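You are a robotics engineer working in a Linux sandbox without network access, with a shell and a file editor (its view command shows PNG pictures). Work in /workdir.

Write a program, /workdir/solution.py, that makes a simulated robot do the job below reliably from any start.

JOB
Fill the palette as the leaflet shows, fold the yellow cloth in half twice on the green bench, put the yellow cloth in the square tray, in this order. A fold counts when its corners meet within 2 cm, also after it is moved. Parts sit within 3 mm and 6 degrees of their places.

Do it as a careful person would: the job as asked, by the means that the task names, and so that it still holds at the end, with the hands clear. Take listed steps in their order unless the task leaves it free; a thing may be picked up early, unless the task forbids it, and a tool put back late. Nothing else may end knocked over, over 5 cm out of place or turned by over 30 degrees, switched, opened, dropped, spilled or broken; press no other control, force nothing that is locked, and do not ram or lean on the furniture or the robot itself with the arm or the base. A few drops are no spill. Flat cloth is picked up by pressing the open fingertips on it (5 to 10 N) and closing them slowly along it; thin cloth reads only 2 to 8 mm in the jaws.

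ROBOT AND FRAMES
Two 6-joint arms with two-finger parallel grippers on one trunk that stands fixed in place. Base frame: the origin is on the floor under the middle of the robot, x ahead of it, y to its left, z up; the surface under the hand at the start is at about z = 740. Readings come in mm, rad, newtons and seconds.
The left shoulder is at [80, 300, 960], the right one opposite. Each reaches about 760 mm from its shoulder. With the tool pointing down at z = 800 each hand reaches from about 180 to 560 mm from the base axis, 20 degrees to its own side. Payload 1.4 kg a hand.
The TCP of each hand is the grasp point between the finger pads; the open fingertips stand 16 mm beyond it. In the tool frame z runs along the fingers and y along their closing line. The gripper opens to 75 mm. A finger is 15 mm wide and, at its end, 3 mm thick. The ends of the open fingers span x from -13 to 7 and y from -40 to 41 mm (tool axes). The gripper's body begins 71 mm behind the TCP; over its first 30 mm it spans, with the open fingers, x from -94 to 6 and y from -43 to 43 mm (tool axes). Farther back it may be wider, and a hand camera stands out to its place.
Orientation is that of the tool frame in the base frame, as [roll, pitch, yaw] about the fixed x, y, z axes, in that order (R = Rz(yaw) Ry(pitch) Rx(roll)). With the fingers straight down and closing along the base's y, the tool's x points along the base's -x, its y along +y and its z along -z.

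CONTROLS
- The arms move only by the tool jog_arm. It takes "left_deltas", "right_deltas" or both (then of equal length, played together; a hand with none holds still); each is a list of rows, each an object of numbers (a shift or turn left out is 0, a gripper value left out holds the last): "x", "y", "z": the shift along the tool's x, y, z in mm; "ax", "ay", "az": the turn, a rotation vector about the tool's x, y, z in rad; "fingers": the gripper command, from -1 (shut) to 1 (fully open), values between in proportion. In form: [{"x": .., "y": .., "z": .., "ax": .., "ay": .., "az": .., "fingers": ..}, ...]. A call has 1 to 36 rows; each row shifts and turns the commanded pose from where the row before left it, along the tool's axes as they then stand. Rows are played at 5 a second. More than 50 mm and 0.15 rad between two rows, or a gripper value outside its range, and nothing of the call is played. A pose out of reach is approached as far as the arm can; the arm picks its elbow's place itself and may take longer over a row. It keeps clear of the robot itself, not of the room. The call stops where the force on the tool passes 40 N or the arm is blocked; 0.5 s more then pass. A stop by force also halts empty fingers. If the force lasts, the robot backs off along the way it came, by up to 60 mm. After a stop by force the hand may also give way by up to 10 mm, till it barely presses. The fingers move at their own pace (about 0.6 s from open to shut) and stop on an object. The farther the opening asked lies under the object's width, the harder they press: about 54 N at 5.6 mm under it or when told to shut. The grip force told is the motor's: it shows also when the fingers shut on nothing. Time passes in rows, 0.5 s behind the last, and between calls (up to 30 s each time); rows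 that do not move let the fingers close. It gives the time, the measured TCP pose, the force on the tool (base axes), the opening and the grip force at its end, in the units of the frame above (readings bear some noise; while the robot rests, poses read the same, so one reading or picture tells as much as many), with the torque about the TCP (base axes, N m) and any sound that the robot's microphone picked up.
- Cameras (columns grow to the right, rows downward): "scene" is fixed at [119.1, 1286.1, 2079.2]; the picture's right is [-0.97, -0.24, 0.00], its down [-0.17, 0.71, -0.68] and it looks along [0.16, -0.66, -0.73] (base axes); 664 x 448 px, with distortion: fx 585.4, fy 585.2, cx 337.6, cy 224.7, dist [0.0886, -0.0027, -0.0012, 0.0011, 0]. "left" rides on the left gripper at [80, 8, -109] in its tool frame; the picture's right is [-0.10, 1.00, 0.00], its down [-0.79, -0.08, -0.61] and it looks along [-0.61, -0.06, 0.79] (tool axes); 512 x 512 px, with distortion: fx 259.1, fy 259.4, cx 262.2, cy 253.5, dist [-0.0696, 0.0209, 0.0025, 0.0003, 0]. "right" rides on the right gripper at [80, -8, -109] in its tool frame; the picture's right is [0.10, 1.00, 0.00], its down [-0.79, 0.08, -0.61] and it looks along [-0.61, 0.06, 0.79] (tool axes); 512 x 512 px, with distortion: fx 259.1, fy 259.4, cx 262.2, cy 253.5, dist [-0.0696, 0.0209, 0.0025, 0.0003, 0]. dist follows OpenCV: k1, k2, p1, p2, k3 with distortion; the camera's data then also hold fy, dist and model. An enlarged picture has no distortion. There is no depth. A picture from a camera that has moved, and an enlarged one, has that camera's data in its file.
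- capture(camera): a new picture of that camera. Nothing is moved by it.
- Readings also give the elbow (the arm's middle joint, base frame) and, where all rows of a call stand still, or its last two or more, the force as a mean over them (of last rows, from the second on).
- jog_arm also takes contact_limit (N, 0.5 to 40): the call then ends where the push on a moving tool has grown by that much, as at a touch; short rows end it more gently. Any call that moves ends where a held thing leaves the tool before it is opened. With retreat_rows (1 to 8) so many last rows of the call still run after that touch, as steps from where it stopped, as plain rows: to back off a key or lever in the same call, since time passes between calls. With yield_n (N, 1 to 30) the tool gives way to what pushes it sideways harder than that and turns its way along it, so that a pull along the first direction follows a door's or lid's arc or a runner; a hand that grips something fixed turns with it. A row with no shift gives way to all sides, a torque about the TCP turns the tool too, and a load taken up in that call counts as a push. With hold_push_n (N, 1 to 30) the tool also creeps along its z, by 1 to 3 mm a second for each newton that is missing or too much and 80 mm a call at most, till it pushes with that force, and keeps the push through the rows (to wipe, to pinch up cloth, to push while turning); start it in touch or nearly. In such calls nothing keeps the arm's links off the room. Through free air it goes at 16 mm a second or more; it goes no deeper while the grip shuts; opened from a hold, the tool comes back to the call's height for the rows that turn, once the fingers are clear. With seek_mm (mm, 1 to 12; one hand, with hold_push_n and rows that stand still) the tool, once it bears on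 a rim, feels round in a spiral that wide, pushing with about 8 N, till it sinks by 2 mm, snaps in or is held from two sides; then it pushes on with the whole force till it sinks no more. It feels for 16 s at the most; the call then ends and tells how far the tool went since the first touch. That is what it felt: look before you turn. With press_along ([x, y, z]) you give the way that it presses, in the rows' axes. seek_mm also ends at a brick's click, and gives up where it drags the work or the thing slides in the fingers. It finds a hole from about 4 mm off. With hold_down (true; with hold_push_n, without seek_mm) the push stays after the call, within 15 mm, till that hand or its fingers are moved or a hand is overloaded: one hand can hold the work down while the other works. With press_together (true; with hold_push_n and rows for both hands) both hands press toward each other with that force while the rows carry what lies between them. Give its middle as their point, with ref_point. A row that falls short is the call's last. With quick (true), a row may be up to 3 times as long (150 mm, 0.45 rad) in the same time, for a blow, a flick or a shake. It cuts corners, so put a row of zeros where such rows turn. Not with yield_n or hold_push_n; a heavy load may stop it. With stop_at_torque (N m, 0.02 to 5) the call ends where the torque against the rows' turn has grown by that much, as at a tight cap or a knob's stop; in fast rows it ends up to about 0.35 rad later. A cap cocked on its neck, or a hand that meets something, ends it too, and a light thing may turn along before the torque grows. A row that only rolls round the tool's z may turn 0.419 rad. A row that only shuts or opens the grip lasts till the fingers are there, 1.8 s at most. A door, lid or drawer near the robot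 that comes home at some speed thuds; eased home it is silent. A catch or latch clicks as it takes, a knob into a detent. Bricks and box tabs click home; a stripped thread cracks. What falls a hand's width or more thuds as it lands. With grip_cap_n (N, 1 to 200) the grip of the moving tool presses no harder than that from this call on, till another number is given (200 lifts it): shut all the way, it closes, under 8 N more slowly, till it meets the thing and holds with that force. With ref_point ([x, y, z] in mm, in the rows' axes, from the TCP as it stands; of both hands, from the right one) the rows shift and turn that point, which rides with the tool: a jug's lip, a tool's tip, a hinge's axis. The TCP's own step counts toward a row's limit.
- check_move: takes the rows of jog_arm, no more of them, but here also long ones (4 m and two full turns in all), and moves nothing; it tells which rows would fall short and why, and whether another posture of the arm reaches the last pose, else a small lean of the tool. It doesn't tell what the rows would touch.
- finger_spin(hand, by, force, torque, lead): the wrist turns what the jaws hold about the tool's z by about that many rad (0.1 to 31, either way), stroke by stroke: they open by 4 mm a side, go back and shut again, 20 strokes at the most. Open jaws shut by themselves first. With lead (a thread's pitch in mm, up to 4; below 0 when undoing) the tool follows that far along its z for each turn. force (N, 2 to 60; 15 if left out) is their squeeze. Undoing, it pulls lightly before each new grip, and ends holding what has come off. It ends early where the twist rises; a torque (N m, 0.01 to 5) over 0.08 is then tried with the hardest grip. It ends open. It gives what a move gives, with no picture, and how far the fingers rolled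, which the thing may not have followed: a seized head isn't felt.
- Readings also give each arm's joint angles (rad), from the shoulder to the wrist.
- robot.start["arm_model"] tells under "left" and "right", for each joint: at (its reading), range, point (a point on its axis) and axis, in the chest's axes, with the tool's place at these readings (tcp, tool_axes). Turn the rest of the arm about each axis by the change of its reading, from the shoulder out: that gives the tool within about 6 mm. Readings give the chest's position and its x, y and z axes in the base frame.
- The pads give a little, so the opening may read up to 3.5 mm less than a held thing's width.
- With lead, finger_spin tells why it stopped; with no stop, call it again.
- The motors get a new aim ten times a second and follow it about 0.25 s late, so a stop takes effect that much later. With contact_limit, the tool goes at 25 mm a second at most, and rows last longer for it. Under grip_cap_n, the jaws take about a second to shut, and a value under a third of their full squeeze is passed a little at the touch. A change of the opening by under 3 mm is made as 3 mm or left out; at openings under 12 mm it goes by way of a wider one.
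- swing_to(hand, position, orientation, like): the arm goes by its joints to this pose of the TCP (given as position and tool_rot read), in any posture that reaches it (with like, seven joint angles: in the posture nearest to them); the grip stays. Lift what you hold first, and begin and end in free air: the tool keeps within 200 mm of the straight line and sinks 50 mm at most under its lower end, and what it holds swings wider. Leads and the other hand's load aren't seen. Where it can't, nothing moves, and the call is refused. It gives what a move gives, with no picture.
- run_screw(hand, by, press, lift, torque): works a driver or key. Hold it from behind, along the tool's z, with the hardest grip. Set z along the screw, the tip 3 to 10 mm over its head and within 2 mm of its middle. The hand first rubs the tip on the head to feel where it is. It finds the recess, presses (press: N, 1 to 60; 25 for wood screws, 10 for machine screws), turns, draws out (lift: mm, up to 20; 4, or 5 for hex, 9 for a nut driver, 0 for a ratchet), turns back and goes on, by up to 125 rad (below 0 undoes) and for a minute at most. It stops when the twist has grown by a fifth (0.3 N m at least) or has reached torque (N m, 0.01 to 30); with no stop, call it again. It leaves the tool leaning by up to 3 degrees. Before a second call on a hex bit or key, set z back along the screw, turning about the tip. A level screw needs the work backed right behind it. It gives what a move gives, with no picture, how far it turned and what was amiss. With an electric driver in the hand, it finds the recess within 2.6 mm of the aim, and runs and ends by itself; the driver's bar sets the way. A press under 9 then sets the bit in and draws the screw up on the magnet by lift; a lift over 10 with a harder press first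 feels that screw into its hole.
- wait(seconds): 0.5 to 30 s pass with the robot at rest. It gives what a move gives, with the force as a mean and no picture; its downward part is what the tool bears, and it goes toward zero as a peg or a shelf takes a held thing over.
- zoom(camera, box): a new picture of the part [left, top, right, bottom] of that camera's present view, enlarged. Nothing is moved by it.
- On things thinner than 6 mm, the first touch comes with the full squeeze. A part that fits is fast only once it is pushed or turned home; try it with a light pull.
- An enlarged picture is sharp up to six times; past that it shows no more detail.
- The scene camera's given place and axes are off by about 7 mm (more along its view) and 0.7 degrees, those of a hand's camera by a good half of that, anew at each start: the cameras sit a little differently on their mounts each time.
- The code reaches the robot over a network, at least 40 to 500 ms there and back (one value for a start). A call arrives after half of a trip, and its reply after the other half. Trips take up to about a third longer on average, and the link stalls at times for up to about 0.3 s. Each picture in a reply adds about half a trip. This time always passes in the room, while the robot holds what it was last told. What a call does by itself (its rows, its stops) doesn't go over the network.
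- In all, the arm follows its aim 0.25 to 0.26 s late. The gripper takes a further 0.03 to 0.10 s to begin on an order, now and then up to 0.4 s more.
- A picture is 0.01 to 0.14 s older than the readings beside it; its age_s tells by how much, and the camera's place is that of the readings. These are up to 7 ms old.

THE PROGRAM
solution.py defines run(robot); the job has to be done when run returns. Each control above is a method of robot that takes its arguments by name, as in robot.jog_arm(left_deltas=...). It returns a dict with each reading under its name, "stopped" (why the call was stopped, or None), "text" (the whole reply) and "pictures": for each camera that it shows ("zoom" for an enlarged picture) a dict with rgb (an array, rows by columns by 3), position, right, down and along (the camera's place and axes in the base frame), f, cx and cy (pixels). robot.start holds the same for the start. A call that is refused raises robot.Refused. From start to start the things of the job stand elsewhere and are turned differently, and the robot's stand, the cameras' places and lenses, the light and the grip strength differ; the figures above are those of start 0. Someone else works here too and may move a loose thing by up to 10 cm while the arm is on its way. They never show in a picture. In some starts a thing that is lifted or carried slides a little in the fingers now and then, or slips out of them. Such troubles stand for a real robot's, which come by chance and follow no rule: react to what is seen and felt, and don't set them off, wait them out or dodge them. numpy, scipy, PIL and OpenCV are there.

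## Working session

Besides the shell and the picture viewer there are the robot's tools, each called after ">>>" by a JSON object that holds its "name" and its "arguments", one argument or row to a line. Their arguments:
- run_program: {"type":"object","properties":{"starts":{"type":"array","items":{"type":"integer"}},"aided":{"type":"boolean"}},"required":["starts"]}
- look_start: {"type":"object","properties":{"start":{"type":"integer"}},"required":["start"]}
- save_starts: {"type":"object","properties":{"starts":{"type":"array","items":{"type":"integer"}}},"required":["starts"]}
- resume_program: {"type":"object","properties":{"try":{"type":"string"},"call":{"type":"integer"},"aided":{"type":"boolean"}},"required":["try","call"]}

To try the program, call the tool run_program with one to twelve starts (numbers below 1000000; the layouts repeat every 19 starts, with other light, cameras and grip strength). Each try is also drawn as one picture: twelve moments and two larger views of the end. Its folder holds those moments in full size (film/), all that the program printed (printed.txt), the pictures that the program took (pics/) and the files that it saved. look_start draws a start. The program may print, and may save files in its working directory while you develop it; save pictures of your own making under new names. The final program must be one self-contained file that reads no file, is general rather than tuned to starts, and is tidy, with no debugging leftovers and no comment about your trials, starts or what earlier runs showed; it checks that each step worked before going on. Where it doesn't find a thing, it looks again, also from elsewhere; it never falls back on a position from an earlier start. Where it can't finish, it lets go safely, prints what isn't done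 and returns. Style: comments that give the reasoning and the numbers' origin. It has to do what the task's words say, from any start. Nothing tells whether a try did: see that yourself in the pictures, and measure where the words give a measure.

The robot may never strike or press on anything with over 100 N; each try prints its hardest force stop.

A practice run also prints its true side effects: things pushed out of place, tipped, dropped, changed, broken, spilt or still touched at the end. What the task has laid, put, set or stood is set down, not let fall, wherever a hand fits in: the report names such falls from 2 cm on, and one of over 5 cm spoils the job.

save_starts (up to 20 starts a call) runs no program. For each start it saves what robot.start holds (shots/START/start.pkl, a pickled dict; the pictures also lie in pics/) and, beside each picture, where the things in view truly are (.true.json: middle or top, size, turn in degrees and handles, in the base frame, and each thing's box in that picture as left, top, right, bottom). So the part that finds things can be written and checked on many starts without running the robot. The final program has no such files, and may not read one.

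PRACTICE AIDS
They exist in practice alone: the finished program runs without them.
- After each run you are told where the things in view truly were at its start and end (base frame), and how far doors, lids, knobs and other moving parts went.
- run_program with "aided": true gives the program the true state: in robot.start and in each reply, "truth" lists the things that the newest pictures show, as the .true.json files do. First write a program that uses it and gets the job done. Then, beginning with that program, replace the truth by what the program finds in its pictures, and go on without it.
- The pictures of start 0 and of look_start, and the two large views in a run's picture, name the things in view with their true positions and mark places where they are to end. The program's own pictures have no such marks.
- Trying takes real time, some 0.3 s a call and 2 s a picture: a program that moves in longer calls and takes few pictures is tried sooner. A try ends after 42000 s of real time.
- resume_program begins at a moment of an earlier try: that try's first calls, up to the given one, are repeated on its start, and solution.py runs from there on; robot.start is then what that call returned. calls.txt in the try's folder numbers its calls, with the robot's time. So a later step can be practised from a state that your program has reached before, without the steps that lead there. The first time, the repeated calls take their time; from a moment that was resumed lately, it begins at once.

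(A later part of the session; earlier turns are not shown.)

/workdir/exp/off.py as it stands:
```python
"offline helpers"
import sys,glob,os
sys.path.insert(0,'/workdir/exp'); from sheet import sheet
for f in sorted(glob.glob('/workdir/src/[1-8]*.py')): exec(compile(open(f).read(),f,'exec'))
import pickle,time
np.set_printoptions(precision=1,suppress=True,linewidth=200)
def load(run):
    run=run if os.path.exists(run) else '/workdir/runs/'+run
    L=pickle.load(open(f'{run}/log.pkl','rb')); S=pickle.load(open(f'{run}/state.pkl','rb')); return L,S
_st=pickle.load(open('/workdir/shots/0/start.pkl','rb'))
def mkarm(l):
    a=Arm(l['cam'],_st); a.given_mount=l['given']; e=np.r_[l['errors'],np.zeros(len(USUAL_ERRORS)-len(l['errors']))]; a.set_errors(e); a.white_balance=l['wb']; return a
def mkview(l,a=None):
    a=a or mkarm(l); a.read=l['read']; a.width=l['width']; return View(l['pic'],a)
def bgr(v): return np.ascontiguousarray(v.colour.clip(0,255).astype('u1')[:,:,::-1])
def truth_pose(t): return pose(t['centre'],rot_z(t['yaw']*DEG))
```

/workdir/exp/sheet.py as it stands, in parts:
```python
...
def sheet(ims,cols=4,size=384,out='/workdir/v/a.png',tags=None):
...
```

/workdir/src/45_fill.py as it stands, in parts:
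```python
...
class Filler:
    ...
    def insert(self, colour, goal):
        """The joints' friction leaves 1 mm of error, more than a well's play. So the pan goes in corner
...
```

```bash
cd /workdir; for s in 2 7 9 14 19; do echo "=== $s"; sed -n '/^SEEN/,$p' runs/023_start$s/notes.txt | grep -v '^     \[' | grep -v -e sight -e stretch -e pinch | awk '/ends/{f=1} f' | cut -c1-190; done
```

```text
=== 2
   ends left [160.9 155.1] true [158.9 148.9] log 23
   ends right [156.3 148. ] true [155.7 153.4] log 24
  call 94 jog_arm stopped in row 21 (left hand): the held thing left the tool; the commanded pose is now the measured one [('stopped in row 21 (left hand)', 'the held thing left the tool; th
   ends left [120.  137.6] true [116.2 133.3] log 25
  MIDDLE 1 left 0 52.0 9.0 slid [1.6 2.5 6.1] w 8.8 2.1 off 8.8
   ends right [133.  122.2] true [131.8 119.8] log 26
  MIDDLE 1 right 0 52.0 9.0 slid [2.6 0.2 2.6] w 8.8 2.9 off -5.4
   ends left [120.3 138. ] true [115.9 134.7] log 27
   ends right [129.6 126. ] true [128.6 123.6] log 28
   ends left [113.5 112.5] true [108.  106.2] log 29
  MIDDLE 1 left 1 52.0 9.0 slid [ 4.6 -1.5  3.1] w 2.7 2.7 off -0.5
   ends right [115.6 114.1] true [116.3 111.2] log 30
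  MIDDLE 1 right 1 52.0 9.0 slid [ 6.8  3.4 -0.8] w 7.6 7.1 off -0.7
  hang [[221, 175, 811], [250, -130, 768], [267, -146, 789], [266, 141, 797]] d [ 31  58 273 287 309 325] 0.13 931.0
  laid [[336, 178, 741], [297, -131, 741], [340, -148, 753], [344, 146, 741]] d [ 33  48 281 294 311 326] 0.4 793.0
   log 32
  hang [[228, 178, 810], [232, -130, 773], [233, -148, 795], [264, 144, 793]] d [ 28  52 277 294 310 326] 0.13 931.0
  laid [[336, 178, 749], [300, -131, 741], [333, -152, 749], [341, 153, 744]] d [ 26  40 287 305 311 330] 0.39 792.0
   log 34
  hang [[229, 178, 810], [230, -130, 773], [229, -149, 796], [264, 144, 792]] d [ 30  52 277 295 310 327] 0.14 931.0
  laid [[339, 175, 746], [300, -130, 741], [333, -153, 749], [342, 146, 744]] d [ 29  41 279 299 308 328] 0.38 792.0
   log 36
SEEN [[339, 175, 746], [298, -130, 741], [331, -154, 749], [342, 147, 744]] d [ 28  42 280 301 308 329] 0.5 769.0
  area 0.54 True [332. 174. 332. 174.] call 145 log 42 t 193.1
FOLD1 [[339, 175, 746], [298, -130, 741], [331, -154, 749], [342, 147, 744]] d [ 28  42 280 301 308 329] 0.5 769.0
   ends right [158.6 162.4] true [167. 139. 162. 138.] log 42
   ends right None true [152. 138. 155. 127.] log 43
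  MIDDLE 2 right 0 40.0 6.0 slid [ 1.7  1.6 -0.4] w 2.1 1.9 off None
   ends right [147.4 157.2] true [151.9 137.9 157.1 129.1] log 44
   ends right None true [156. 145. 154. 125.] log 45
  MIDDLE 2 right 1 40.0 6.0 slid [ 1.9  2.  -0.5] w 2.1 2.1 off None
   ends right [146.7 155. ] true [155.8 144.8 156.2 127.2] log 46
   ends right [156.6 129.2] true [153.1 147.1 150.9 106.9] log 47
  MIDDLE 2 right 2 40.0 6.0 slid [ 1.2  1.6 -0.1] w 2.1 2.1 off -13.7
   ends right [153.7 150.1] true [154. 148. 153. 109.] log 48
   ends right [141.8 134.2] true [142.4 137.4 141.6  99.6] log 49
  MIDDLE 2 right 3 40.0 6.0 slid [ 2.5  4.9 -0.6] w 2.9 2.9 off -3.8
  hang [[229, 65, 765], [213, 51, 777], [231, 34, 759], [246, 46, 762]] d [19 24 26 31 32 37] 0.11 935.0
  laid [[210, 4, 744], [197, -44, 741], [232, -24, 741], [241, 6, 756]] d [33 35 36 40 50 68] 0.22 795.0
   log 52
  hang [[227, 70, 763], [233, 42, 767], [230, 44, 758], [250, 55, 760]] d [10 23 23 27 28 29] 0.1 931.0
  laid [[219, 11, 751], [218, -41, 742], [233, -14, 741], [247, 7, 759]] d [29 30 31 31 53 59] 0.21 797.0
   log 53
  hang [[226, 60, 762], [223, 31, 770], [227, 41, 758], [251, 46, 759]] d [16 19 25 29 30 34] 0.1 931.0
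  laid [[220, 13, 746], [209, -32, 741], [226, 6, 741], [245, 11, 746]] d [10 20 25 42 47 56] 0.22 792.0
   log 54
SEEN [[217, 16, 743], [208, -32, 741], [225, 6, 741], [244, 12, 743]] d [13 20 27 42 49 57] 0.26 783.0
  area 0.27 True [172.3 165.2 172.3 165.2] call 216 log 59 t 298.8
FOLD2 [[217, 16, 743], [208, -32, 741], [225, 6, 741], [244, 12, 743]] d [13 20 27 42 49 57] 0.26 783.0
  EDGE 36 46 0 slid [ 2.6  2.4 -5.5] w 2.9
  call 230 jog_arm stopped in row 20 (right hand): the held thing left the tool; the commanded pose is now the measured one [('stopped in row 20 (right hand)', 'the held thing left the tool;
  EDGE 36 46 0 slid [-0.5  8.  -3.5] w 4.4
  EDGE 12 50 0.12 slid [ 2.6  7.9 -4.9] w 0.0
  EDGE 12 50 0.12 slid [ 5.3  5.6 -4.3] w 2.9
  wall [[196, -140, 742], [198, -137, 741], [210, -111, 741], [226, -101, 751]] d [ 4 21 29 32 47 50] 0.22 837.0
  laid [[219, -279, 750], [216, -258, 752], [238, -248, 748], [256, -243, 761]] d [21 23 24 36 44 53] 0.24 808.0
TRAY [[218, -276, 751], [216, -258, 752], [238, -248, 748], [255, -242, 759]] d [18 21 24 35 43 51] 0.27 781.0
=== 7
   ends left [157.4 150.8] true [155.  139.9] log 23
   ends right [159.8 147. ] true [156.2 153.7] log 24
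   ends left [123.  143.2] true [118.8 135. ] log 25
  MIDDLE 1 left 0 52.0 6.0 slid [ 4.8 -0.8  2.9] w 2.2 2.2 off 10.1
   ends right [121.  134.7] true [117.7 136.8] log 26
  MIDDLE 1 right 0 52.0 6.0 slid [ 3.  -0.5 -0.1] w 2.2 2.2 off 6.8
   ends left [125.9 140.7] true [121.7 135.1] log 27
   ends right [123.1 136.5] true [120.2 137.4] log 28
   ends left [120.9 111.4] true [117.4 100.6] log 29
  MIDDLE 1 left 1 52.0 6.0 slid [10.5 -3.4  6.2] w 2.2 2.2 off -4.7
   ends right [108.2 105.2] true [104.  103.8] log 30
  MIDDLE 1 right 1 52.0 6.0 slid [ 3.7 -0.1 -0.6] w 3.0 3.0 off -1.5
   ends left [118.2 112.4] true [113.4 104. ] log 31
   ends left [95.7 96.5] true [87.5 88.1] log 32
  MIDDLE 1 left 2 52.0 6.0 slid [ 2.1 -1.   3. ] w 2.8 2.8 off 0.4
  hang [[246, 114, 800], [222, -171, 793], [296, -189, 801], [256, 95, 806]] d [ 22  77 268 286 287 307] 0.15 940.0
  laid [[333, 113, 743], [315, -176, 741], [387, -199, 748], [357, 91, 742]] d [ 33  76 270 290 292 317] 0.36 804.0
   log 34
  hang [[253, 118, 802], [231, -173, 790], [265, -187, 800], [266, 96, 803]] d [ 26  38 272 283 292 305] 0.13 939.0
  laid [[337, 127, 741], [317, -178, 741], [362, -193, 751], [353, 95, 741]] d [ 36  48 275 288 306 321] 0.37 801.0
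   log 36
  hang [[253, 117, 801], [231, -176, 791], [255, -190, 800], [262, 95, 802]] d [ 24  29 273 285 294 307] 0.13 938.0
  laid [[339, 127, 741], [316, -180, 741], [352, -195, 748], [351, 98, 741]] d [ 31  40 280 293 308 322] 0.36 801.0
   log 38
SEEN [[335, 126, 741], [317, -182, 741], [352, -198, 746], [351, 97, 744]] d [ 33  39 281 295 309 324] 0.42 771.0
  area 0.45 True [324.6 143.3 324.6 143.3] call 158 log 44 t 246.4
FOLD1 [[335, 126, 741], [317, -182, 741], [352, -198, 746], [351, 97, 744]] d [ 33  39 281 295 309 324] 0.42 771.0
   ends right [161.9 148.2] true [166.5 138.1 156.7 141.9] log 44
   ends right [146.8 142.2] true [147.4 131.1 156.7 129.1] log 45
  MIDDLE 2 right 0 52.0 6.0 slid [1.2 3.2 0.5] w 2.0 2.0 off -2.3
   ends right [146. 152.] true [147.5 131.1 158.7 130.1] log 46
   ends right [140.9 127.3] true [133.8 132.5 133.5  94.9] log 47
  MIDDLE 2 right 1 52.0 6.0 slid [ 0.8 -1.2  0.4] w 4.8 4.5 off -6.8
   ends right [133.3 121. ] true [132.3 132.  137.1 100.4] log 48
  call 184 jog_arm stopped in row 21 (right hand): the held thing left the tool; the commanded pose is now the measured one [('stopped in row 21 (right hand)', 'the held thing left the tool;
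   ends right [116.3 117.5] true [114.2 102.3 123.2  82.2] log 49
  MIDDLE 2 right 2 52.0 6.0 slid [0.9 2.8 3.9] w 9.0 3.0 off 0.6
  hang [[225, -13, 795], [222, -45, 802], [261, -50, 768], [256, -16, 785]] d [33 33 38 48 52 58] 0.1 952.0
  laid [[229, -94, 741], [233, -121, 741], [272, -114, 748], [265, -82, 750]] d [27 33 39 40 48 51] 0.18 806.0
   log 52
  hang [[216, -6, 794], [211, -34, 801], [256, -34, 772], [251, -8, 781]] d [28 29 37 52 54 54] 0.09 950.0
  laid [[226, -90, 741], [234, -115, 741], [268, -90, 741], [262, -75, 745]] d [17 26 39 42 42 49] 0.19 802.0
   log 53
  hang [[220, -4, 795], [218, -28, 799], [262, -30, 771], [255, -7, 781]] d [24 26 38 46 52 55] 0.09 950.0
  laid [[227, -92, 742], [232, -122, 741], [270, -94, 741], [263, -73, 744]] d [22 30 41 43 47 58] 0.19 803.0
   log 54
SEEN [[226, -90, 741], [231, -120, 741], [270, -94, 741], [262, -71, 745]] d [25 30 41 44 47 58] 0.22 791.0
  area 0.24 True [170.8 151.7 170.8 151.7] call 211 log 59 t 353.4
FOLD2 [[226, -90, 741], [231, -120, 741], [270, -94, 741], [262, -71, 745]] d [25 30 41 44 47 58] 0.22 791.0
  call 217 jog_arm stopped in row 17 (right hand): the held thing left the tool; the commanded pose is now the measured one [('stopped in row 17 (right hand)', 'the held thing left the tool;
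  EDGE 36 46 0 slid [-2.3  3.6 -0.8] w 14.5
  wall [[240, -218, 743], [241, -200, 741], [278, -201, 747], [282, -174, 751]] d [18 28 37 42 50 61] 0.14 868.0
  laid [[241, -305, 757], [243, -275, 757], [272, -277, 752], [300, -282, 766]] d [29 30 32 42 58 64] 0.21 790.0
TRAY [[240, -301, 748], [243, -275, 757], [272, -277, 752], [299, -281, 765]] d [28 29 30 40 57 65] 0.24 781.0
=== 9
   ends left [165.1 154.5] true [161.3 145.9] log 28
   ends right [155.1 154.3] true [153.5 145.7] log 29
   ends left [141.5 144.9] true [136.4 135.2] log 30
  MIDDLE 1 left 0 40.0 9.0 slid [6.  0.9 3.6] w 2.2 2.2 off 1.7
   ends right [136.7 142.9] true [133.9 139.3] log 31
  MIDDLE 1 right 0 40.0 9.0 slid [4.1 0.9 1.3] w 2.2 2.2 off 3.1
  hang [[226, 155, 761], [245, -151, 760], [246, -145, 760], [245, 147, 764]] d [  6  21 292 298 301 307] 0.1 915.0
  laid [[282, 158, 745], [285, -151, 743], [297, -153, 746], [307, 146, 743]] d [ 13  28 298 299 309 311] 0.48 776.0
   log 33
  hang [[228, 156, 762], [245, -151, 760], [247, -147, 760], [243, 146, 768]] d [  4  19 293 297 304 307] 0.09 917.0
  laid [[285, 159, 756], [286, -153, 741], [297, -154, 743], [301, 151, 750]] d [ 11  19 305 305 312 313] 0.48 776.0
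   log 35
  hang [[228, 156, 760], [248, -152, 762], [249, -148, 761], [242, 148, 764]] d [  4  17 296 300 305 309] 0.1 917.0
  laid [[292, 160, 759], [284, -148, 742], [297, -153, 747], [302, 151, 750]] d [ 15  16 300 304 309 313] 0.47 778.0
   log 37
SEEN [[292, 160, 759], [285, -148, 742], [297, -152, 747], [302, 151, 750]] d [ 14  16 300 303 309 312] 0.51 759.0
  area 0.55 True [322.8 164.2 322.8 164.2] call 148 log 43 t 175.9
FOLD1 [[292, 160, 759], [285, -148, 742], [297, -152, 747], [302, 151, 750]] d [ 14  16 300 303 309 312] 0.51 759.0
   ends right [160.3 159.7] true [156.2 147.4 155.6 151.8] log 43
   ends right [144.5 142.3] true [142.7 133.  128.5 121.7] log 44
  MIDDLE 2 right 0 40.0 6.0 slid [0.9 4.3 1.5] w 3.4 3.4 off -1.1
  hang [[383, 46, 766], [401, 17, 762], [408, 20, 767], [396, 43, 771]] d [ 9 14 26 28 34 36] 0.1 923.0
  laid [[350, 4, 746], [384, -18, 741], [377, -25, 741], [371, -1, 752]] d [10 22 24 27 40 41] 0.23 792.0
   log 47
  hang [[384, 42, 762], [407, 17, 759], [420, 30, 769], [399, 44, 767]] d [16 21 25 29 34 39] 0.11 919.0
  laid [[351, 3, 749], [380, -21, 741], [389, -26, 749], [364, -4, 754]] d [13 16 27 34 38 48] 0.23 788.0
   log 48
  hang [[384, 32, 762], [408, -5, 764], [415, 23, 775], [392, 36, 769]] d [11 27 31 35 44 44] 0.1 920.0
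  laid [[355, 5, 746], [389, -32, 741], [392, -26, 748], [369, -1, 754]] d [10 17 34 39 48 50] 0.23 788.0
   log 49
SEEN [[355, 5, 746], [389, -32, 741], [392, -26, 748], [369, -1, 754]] d [10 17 34 39 48 50] 0.23 780.0
  area 0.26 True [160.7 166.9 160.7 166.9] call 189 log 54 t 238.9
FOLD2 [[355, 5, 746], [389, -32, 741], [392, -26, 748], [369, -1, 754]] d [10 17 34 39 48 50] 0.23 780.0
  EDGE 12 50 0.12 slid [ 2.9  4.  -3.8] w 3.4
  wall [[423, -69, 748], [430, -79, 741], [417, -53, 741], [429, -85, 749]] d [10 14 17 18 29 35] 0.24 819.0
  laid [[421, -230, 765], [431, -219, 774], [421, -217, 774], [425, -243, 760]] d [10 14 16 17 28 30] 0.24 799.0
TRAY [[422, -229, 766], [431, -219, 774], [421, -217, 774], [425, -241, 760]] d [10 14 14 16 27 28] 0.26 785.0
=== 14
   ends left [164.2 152.3] true [155.5 146.5] log 23
   ends right [157.3 154.8] true [139.2 152.6] log 24
   ends left [140.7 172.4] true [131.1 166.2] log 25
  MIDDLE 1 left 0 40.0 6.0 slid [2.3 0.1 3. ] w 0.0 0.0 off 15.9
   ends right [137.9 138.3] true [118.1 135.9] log 26
  MIDDLE 1 right 0 40.0 6.0 slid [ 3.5 -0.3 -1.1] w 1.9 1.9 off 0.2
   ends left [139.6 171.3] true [131.1 165.9] log 27
   ends left [144.4 140.4] true [134.6 135.8] log 28
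  MIDDLE 1 left 1 40.0 6.0 slid [ 3.4 -1.5  2.8] w 2.3 2.3 off -2.0
  hang [[237, 164, 761], [256, -129, 773], [257, -147, 759], [243, 152, 768]] d [ 15  23 281 294 299 312] 0.09 917.0
  laid [[285, 164, 746], [303, -134, 743], [302, -153, 742], [297, 154, 743]] d [ 16  19 288 299 307 317] 0.47 778.0
   log 30
  hang [[237, 161, 758], [255, -132, 774], [255, -151, 761], [247, 153, 761]] d [ 13  23 285 294 304 313] 0.08 916.0
  laid [[283, 163, 747], [302, -130, 743], [301, -152, 741], [300, 157, 744]] d [ 18  22 287 294 309 316] 0.48 780.0
   log 32
  hang [[244, 162, 757], [255, -131, 777], [257, -151, 763], [249, 152, 761]] d [ 12  24 284 294 303 313] 0.09 918.0
  laid [[292, 168, 747], [303, -132, 743], [300, -152, 743], [298, 157, 744]] d [ 13  20 289 300 309 320] 0.47 779.0
   log 34
SEEN [[293, 168, 748], [303, -132, 743], [300, -152, 743], [298, 157, 745]] d [ 12  20 289 300 309 320] 0.51 758.0
  area 0.54 True [323.5 163.7 323.5 163.7] call 143 log 40 t 190.0
FOLD1 [[293, 168, 748], [303, -132, 743], [300, -152, 743], [298, 157, 745]] d [ 12  20 289 300 309 320] 0.51 758.0
   ends right [162.  156.6] true [163.6 152.7 156.3 136.2] log 40
   ends right [150.  153.1] true [146.4 137.1 152.6 132.6] log 41
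  MIDDLE 2 right 0 40.0 6.0 slid [ 0.2  0.3 -0.1] w 2.3 2.3 off 1.5
   ends right [148.9 154.4] true [147.  136.8 153.  133. ] log 42
   ends right [139.3 135.6] true [139.1 121.8 134.9 114.9] log 43
  MIDDLE 2 right 1 40.0 6.0 slid [ 2.8  4.1 -0.3] w 3.0 3.0 off -1.9
  hang [[234, 77, 785], [247, 33, 792], [239, 37, 765], [249, 52, 769]] d [18 28 30 33 45 46] 0.08 938.0
  laid [[210, -34, 741], [235, -63, 742], [239, -18, 741], [234, -17, 750]] d [10 31 33 38 45 47] 0.24 795.0
   log 46
  hang [[218, 59, 781], [247, 17, 783], [230, 26, 761], [239, 37, 765]] d [15 28 29 34 40 51] 0.09 932.0
  laid [[209, -38, 741], [240, -53, 741], [231, -22, 741], [234, -22, 750]] d [ 9 27 31 32 33 34] 0.24 791.0
   log 47
  hang [[224, 57, 779], [243, 16, 781], [232, 25, 762], [243, 34, 765]] d [15 24 24 33 37 45] 0.09 933.0
  laid [[213, -31, 741], [246, -60, 749], [230, -20, 741], [237, -17, 751]] d [13 20 30 44 44 45] 0.24 791.0
   log 48
SEEN [[213, -31, 741], [246, -59, 749], [230, -19, 741], [236, -17, 751]] d [12 21 29 43 44 44] 0.28 772.0
  area 0.30 True [176.7 168.7 176.7 168.7] call 190 log 53 t 263.9
FOLD2 [[213, -31, 741], [246, -59, 749], [230, -19, 741], [236, -17, 751]] d [12 21 29 43 44 44] 0.28 772.0
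  EDGE 36 46 0 slid [ 0.9  1.7 -6.9] w 3.0
  EDGE 36 46 0 slid [-1.3  3.9 -7.2] w 3.4
  EDGE 12 50 0.12 slid [ 0.4  3.3 -6.6] w 2.3
  EDGE 12 50 0.12 slid [ 0.6  2.8 -6.2] w 2.3
  wall [[211, -43, 741], [244, -61, 743], [230, -15, 742], [241, -15, 757]] d [19 34 38 44 48 48] 0.27 769.0
  laid [[211, -43, 741], [244, -61, 743], [230, -15, 742], [241, -15, 757]] d [19 34 38 44 48 48] 0.27 769.0
TRAY [[211, -43, 741], [244, -61, 743], [230, -15, 742], [241, -15, 757]] d [19 34 38 44 48 48] 0.27 769.0
=== 19
   ends left [162.9 151.8] true [159.2 146.9] log 23
   ends right [157.1 157.3] true [151.6 157.3] log 24
   ends left [141.2 143.3] true [135.8 135.1] log 25
  MIDDLE 1 left 0 52.0 9.0 slid [ 3.7 -1.1  2.8] w 2.2 2.2 off 1.1
   ends right [137.  138.1] true [130.9 139.2] log 26
  MIDDLE 1 right 0 52.0 9.0 slid [ 1.3 -2.4 -1.5] w 2.2 2.2 off 0.6
  hang [[227, 46, 753], [247, -258, 767], [246, -266, 762], [253, 35, 756]] d [  9  28 293 301 305 313] 0.09 916.0
  laid [[287, 51, 755], [291, -258, 741], [298, -267, 741], [297, 38, 751]] d [ 11  17 296 305 309 318] 0.46 779.0
   log 28
  hang [[233, 47, 753], [247, -258, 766], [247, -268, 762], [256, 36, 757]] d [ 11  26 294 304 306 315] 0.11 916.0
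  laid [[287, 53, 753], [292, -259, 741], [298, -267, 741], [299, 37, 752]] d [ 10  20 296 304 312 320] 0.46 779.0
   log 30
  hang [[232, 48, 752], [251, -259, 765], [253, -268, 761], [251, 35, 756]] d [ 10  23 294 303 308 317] 0.1 916.0
  laid [[290, 53, 755], [292, -258, 741], [296, -266, 741], [298, 39, 751]] d [  9  17 297 305 311 319] 0.46 778.0
   log 32
SEEN [[289, 53, 755], [291, -258, 741], [295, -265, 741], [298, 39, 750]] d [  8  17 297 304 311 318] 0.49 758.0
  area 0.54 True [322. 162. 322. 162.] call 134 log 38 t 505.4
FOLD1 [[289, 53, 755], [291, -258, 741], [295, -265, 741], [298, 39, 750]] d [  8  17 297 304 311 318] 0.49 758.0
   ends right [163.  154.8] true [162. 148. 156. 149.] log 38
   ends right [152.8 151.1] true [139.2 137.2 153.8 137.8] log 39
  MIDDLE 2 right 0 40.0 6.0 slid [ 0.3  1.4 -0.2] w 2.2 2.2 off -0.8
   ends right [151.3 154. ] true [139.9 136.9 155.1 137.1] log 40
   ends right [136.1 135.5] true [126.1 122.1 139.9 118.9] log 41
  MIDDLE 2 right 1 40.0 6.0 slid [ 1.4  4.5 -0.2] w 2.8 2.8 off -0.3
   ends right [133.1 137.2] true [126.3 122.3 139.7 118.7] log 42
   ends right [117.2 120.6] true [105.4 100.4 122.6  99.6] log 43
  MIDDLE 2 right 2 40.0 6.0 slid [0.1 4.  0. ] w 3.1 3.1 off 1.7
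  hang [[206, -79, 798], [226, -102, 800], [219, -104, 781], [225, -93, 789]] d [14 15 20 25 31 33] 0.08 950.0
  laid [[214, -161, 748], [226, -193, 742], [231, -152, 741], [233, -151, 751]] d [10 20 22 35 41 44] 0.23 804.0
   log 46
  hang [[202, -79, 800], [226, -93, 798], [213, -93, 779], [223, -77, 788]] d [19 21 23 24 28 28] 0.09 948.0
  laid [[216, -162, 753], [232, -202, 741], [223, -159, 744], [236, -154, 749]] d [12 15 22 44 45 49] 0.22 805.0
   log 47
  hang [[204, -88, 799], [227, -100, 798], [214, -100, 779], [226, -86, 786]] d [18 20 23 25 26 26] 0.08 949.0
  laid [[214, -161, 746], [233, -204, 741], [221, -168, 741], [237, -150, 749]] d [11 25 26 38 47 55] 0.23 803.0
   log 48
SEEN [[215, -160, 746], [233, -204, 741], [221, -167, 741], [237, -150, 749]] d [10 24 25 39 48 55] 0.27 779.0
  area 0.29 True [178.8 166.2 178.8 166.2] call 190 log 53 t 619.9
FOLD2 [[215, -160, 746], [233, -204, 741], [221, -167, 741], [237, -150, 749]] d [10 24 25 39 48 55] 0.27 779.0
  EDGE 12 50 0.12 slid [-5.  -1.1 -7. ] w 0.0
  EDGE 12 50 0.12 slid [-0.2  4.8 -6.9] w 0.0
  call 216 jog_arm stopped in row 15 (right hand): the held thing left the tool; the commanded pose is now the measured one [('stopped in row 15 (right hand)', 'the held thing left the tool;
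  EDGE 36 46 0 slid [-1.8  1.2 -4.9] w 25.5
  wall [[206, -299, 749], [219, -258, 741], [210, -244, 741], [224, -277, 752]] d [17 23 29 37 44 56] 0.18 861.0
  laid [[217, -384, 752], [231, -344, 778], [223, -345, 771], [240, -368, 759]] d [11 29 31 32 44 50] 0.25 782.0
TRAY [[216, -384, 752], [231, -343, 778], [223, -345, 771], [240, -368, 759]] d [11 30 31 33 44 51] 0.27 778.0
```

```bash
cd /workdir; cat exp/show.py exp/rounds.py; python3 - <<'EOF'
import pickle
L=pickle.load(open('/workdir/runs/023_start9/log.pkl','rb'))
print([(i,l['cam'][0],l['tag']) for i,l in enumerate(L)])
print(L[-1]['truth']['yellow cloth'])
EOF
```

```text
import sys,glob,pickle
sys.path.insert(0,'/workdir/exp'); from sheet import sheet
# show.py RUNNO "ids" cols size [starts]
ims=[];tags=[]
for r in sorted(glob.glob(f'/workdir/runs/{int(sys.argv[1]):03d}_*')):
    if len(sys.argv)>5 and r.split('start')[-1] not in sys.argv[5].split(','): continue
    L=pickle.load(open(r+'/log.pkl','rb')); n=len(L)
    for i in eval(sys.argv[2]):
        if -n<=i<n: ims.append(L[i]['pic']['rgb'][:,:,::-1]); tags.append(f"s{r.split('start')[-1]} {i%n} {L[i]['cam'][0]} {L[i]['tag']}")
sheet(ims,int(sys.argv[3]),int(sys.argv[4]),tags=tags)
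exec(open('/workdir/exp/off.py').read())
# rounds.py RUN [starts] [size]: mosaic of every see_cloth (4 views) with true corners and found corners
import re
ims=[];tags=[];rows=[]
for r in sorted(glob.glob(f'/workdir/runs/{int(sys.argv[1]):03d}_*'),key=lambda r:int(r.split('start')[-1].split('_')[0])):
    s=r.split('start')[-1]
    if len(sys.argv)>2 and sys.argv[2]!='all' and s not in sys.argv[2].split(','): continue
    L,S=load(r); row=[]
    for n in map(int,re.findall(r' log (\d+) t',open(r+'/notes.txt').read())):
        A={l['cam']:mkarm(l) for l in L[n-4:n]}; vs=[mkview(l,A[l['cam']]) for l in L[n-4:n]]
        oc=np.array(L[n-1]['truth']['yellow cloth']['own_corners']); c=Cloth(vs); m=c.middle
        g=Grid(m[:2]-215,m[:2]+215,1.0); acc=np.zeros(g.shape+(3,)); w=np.zeros(g.shape)
        for v in vs:
            k=v.from_above(v.clear_of_hand(3),g,741)*np.exp(-norm(g.points(0)[...,:2]-v.pose[:2,3])/8)*1e12
            acc+=v.from_above(v.colour,g,741)*k[...,None]; w+=k
        im=np.ascontiguousarray((acc/np.maximum(w,1e-30)[...,None]).clip(0,255).astype('u1').transpose(1,0,2)[::-1,::-1,::-1])
        P=lambda p:tuple((430-g.cells(p)[::-1]).round().astype(int))
        for i,p in enumerate(oc): cv2.circle(im,P(p),8,(255,0,0),1); cv2.putText(im,str(i),P(p+[-25,-5,0]),0,.6,(255,0,0),2)
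        for k in c.corners: cv2.circle(im,P(k.point),3,(0,0,255),-1); cv2.putText(im,'%.1f'%k.doubt,P(k.point+[6,14,0]),0,.55,(255,255,255),2)
        row.append((im,f's{s} {n} {L[n-1]["tag"]}'))
    rows.append(row)
cols=max(map(len,rows))
for row in rows:
    for im,t in row+[(np.zeros((9,9,3),'u1'),'')]*(cols-len(row)): ims.append(im); tags.append(t)
sheet(ims,cols,int(sys.argv[3]) if len(sys.argv)>3 else 300,tags=tags)
[(0, 'l', 'room'), (1, 'r', 'room'), (2, 'l', 'room'), (3, 'r', 'room'), (4, 'l', 'room'), (5, 'r', 'room'), (6, 'l', 'room'), (7, 'r', 'room'), (8, 'l', 'room'), (9, 'r', 'room'), (10, 'l', 'room'), (11, 'r', 'room'), (12, 'l', 'spread0'), (13, 'r', 'spread0'), (14, 'l', 'spread0'), (15, 'r', 'spread0'), (16, 'r', 'spread0'), (17, 'r', 'spread0'), (18, 'l', 'spread0'), (19, 's', 'spread0'), (20, 'l', 'spread1'), (21, 'r', 'spread1'), (22, 'l', 'spread1'), (23, 'r', 'spread1'), (24, 'l', 'spread1'), (25, 'r', 'spread1'), (26, 'l', 'spread1'), (27, 'r', 'spread1'), (28, 'l', 'fold1'), (29, 'r', 'fold1'), (30, 'l', 'fold1'), (31, 'r', 'fold1'), (32, 's', 'fold1'), (33, 'l', 'fold1'), (34, 'r', 'fold1'), (35, 'l', 'fold1'), (36, 'r', 'fold1'), (37, 'l', 'fold1'), (38, 'r', 'fold1'), (39, 'l', 'fold1'), (40, 'r', 'fold1'), (41, 'l', 'fold1'), (42, 'r', 'fold1'), (43, 'r', 'fold2'), (44, 'r', 'fold2'), (45, 's', 'fold2'), (46, 'l', 'fold2'), (47, 'r', 'fold2'), (48, 'r', 'fold2'), (49, 'r', 'fold2'), (50, 'l', 'fold2'), (51, 'r', 'fold2'), (52, 'l', 'fold2'), (53, 'r', 'fold2'), (54, 'r', 'tray'), (55, 's', 'tray'), (56, 'r', 'tray'), (57, 'r', 'tray')]
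{'name': 'yellow cloth', 'centre': [422.0, -318.0, 753.0], 'corners': [[507.0, -343.0, 785.0], [421.0, -217.0, 774.0], [318.0, -318.0, 757.0], [414.0, -423.0, 774.0]], 'top_z': 785.0, 'own_corners': [[422.0, -229.0, 766.0], [431.0, -219.0, 774.0], [421.0, -217.0, 774.0], [425.0, -241.0, 760.0]], 'lies_open': 0.26}
```

```bash
cd /workdir; python3 exp/rounds.py 23 0,2,7,9,14,19 330
```

```text
(no output)
```

View /workdir/v/a.png

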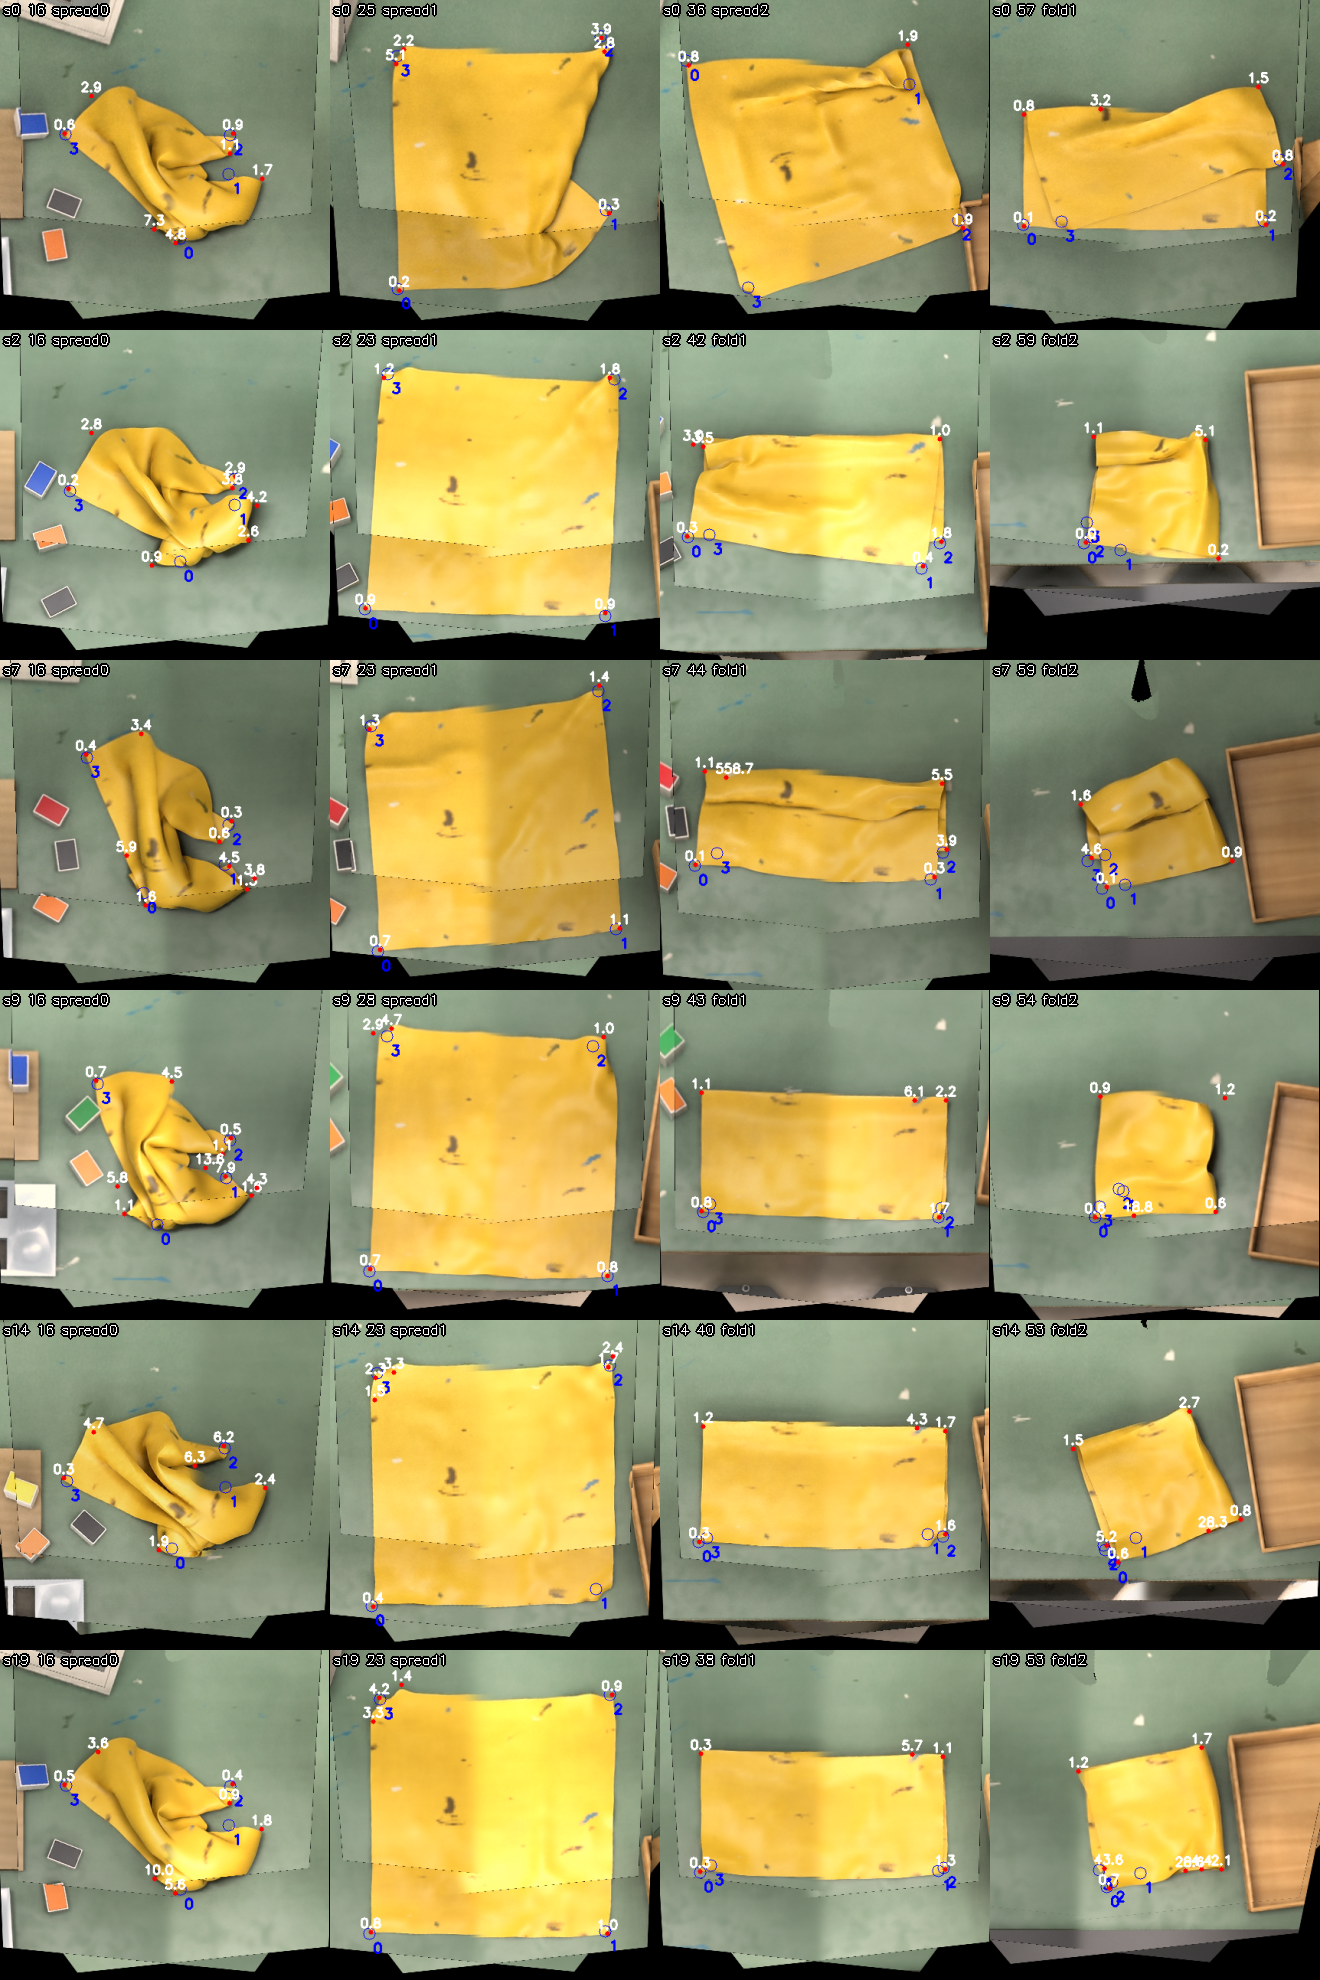

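```bash
cd /workdir; python3 exp/rounds.py 23 3,10,13,16,17,21 300; cp v/a.png v/b.png; python3 - <<'EOF'
import sys,pickle
sys.path.insert(0,'/workdir/exp'); from sheet import sheet
ims=[];tags=[]
for s in (9,14,19):
    L=pickle.load(open(f'/workdir/runs/023_start{s}/log.pkl','rb'))
    I=[i for i,l in enumerate(L) if l['tag']=='fold2']; k=[i for i in I if L[i]['cam']=='scene'][0]
    for i in (k-1,k,k+1,k+2):
        ims.append(L[i]['pic']['rgb'][:,:,::-1]); tags.append(f's{s} {i} {L[i]["cam"]}')
sheet(ims,4,380,tags=tags)
EOF
```

```text
(no output)
```

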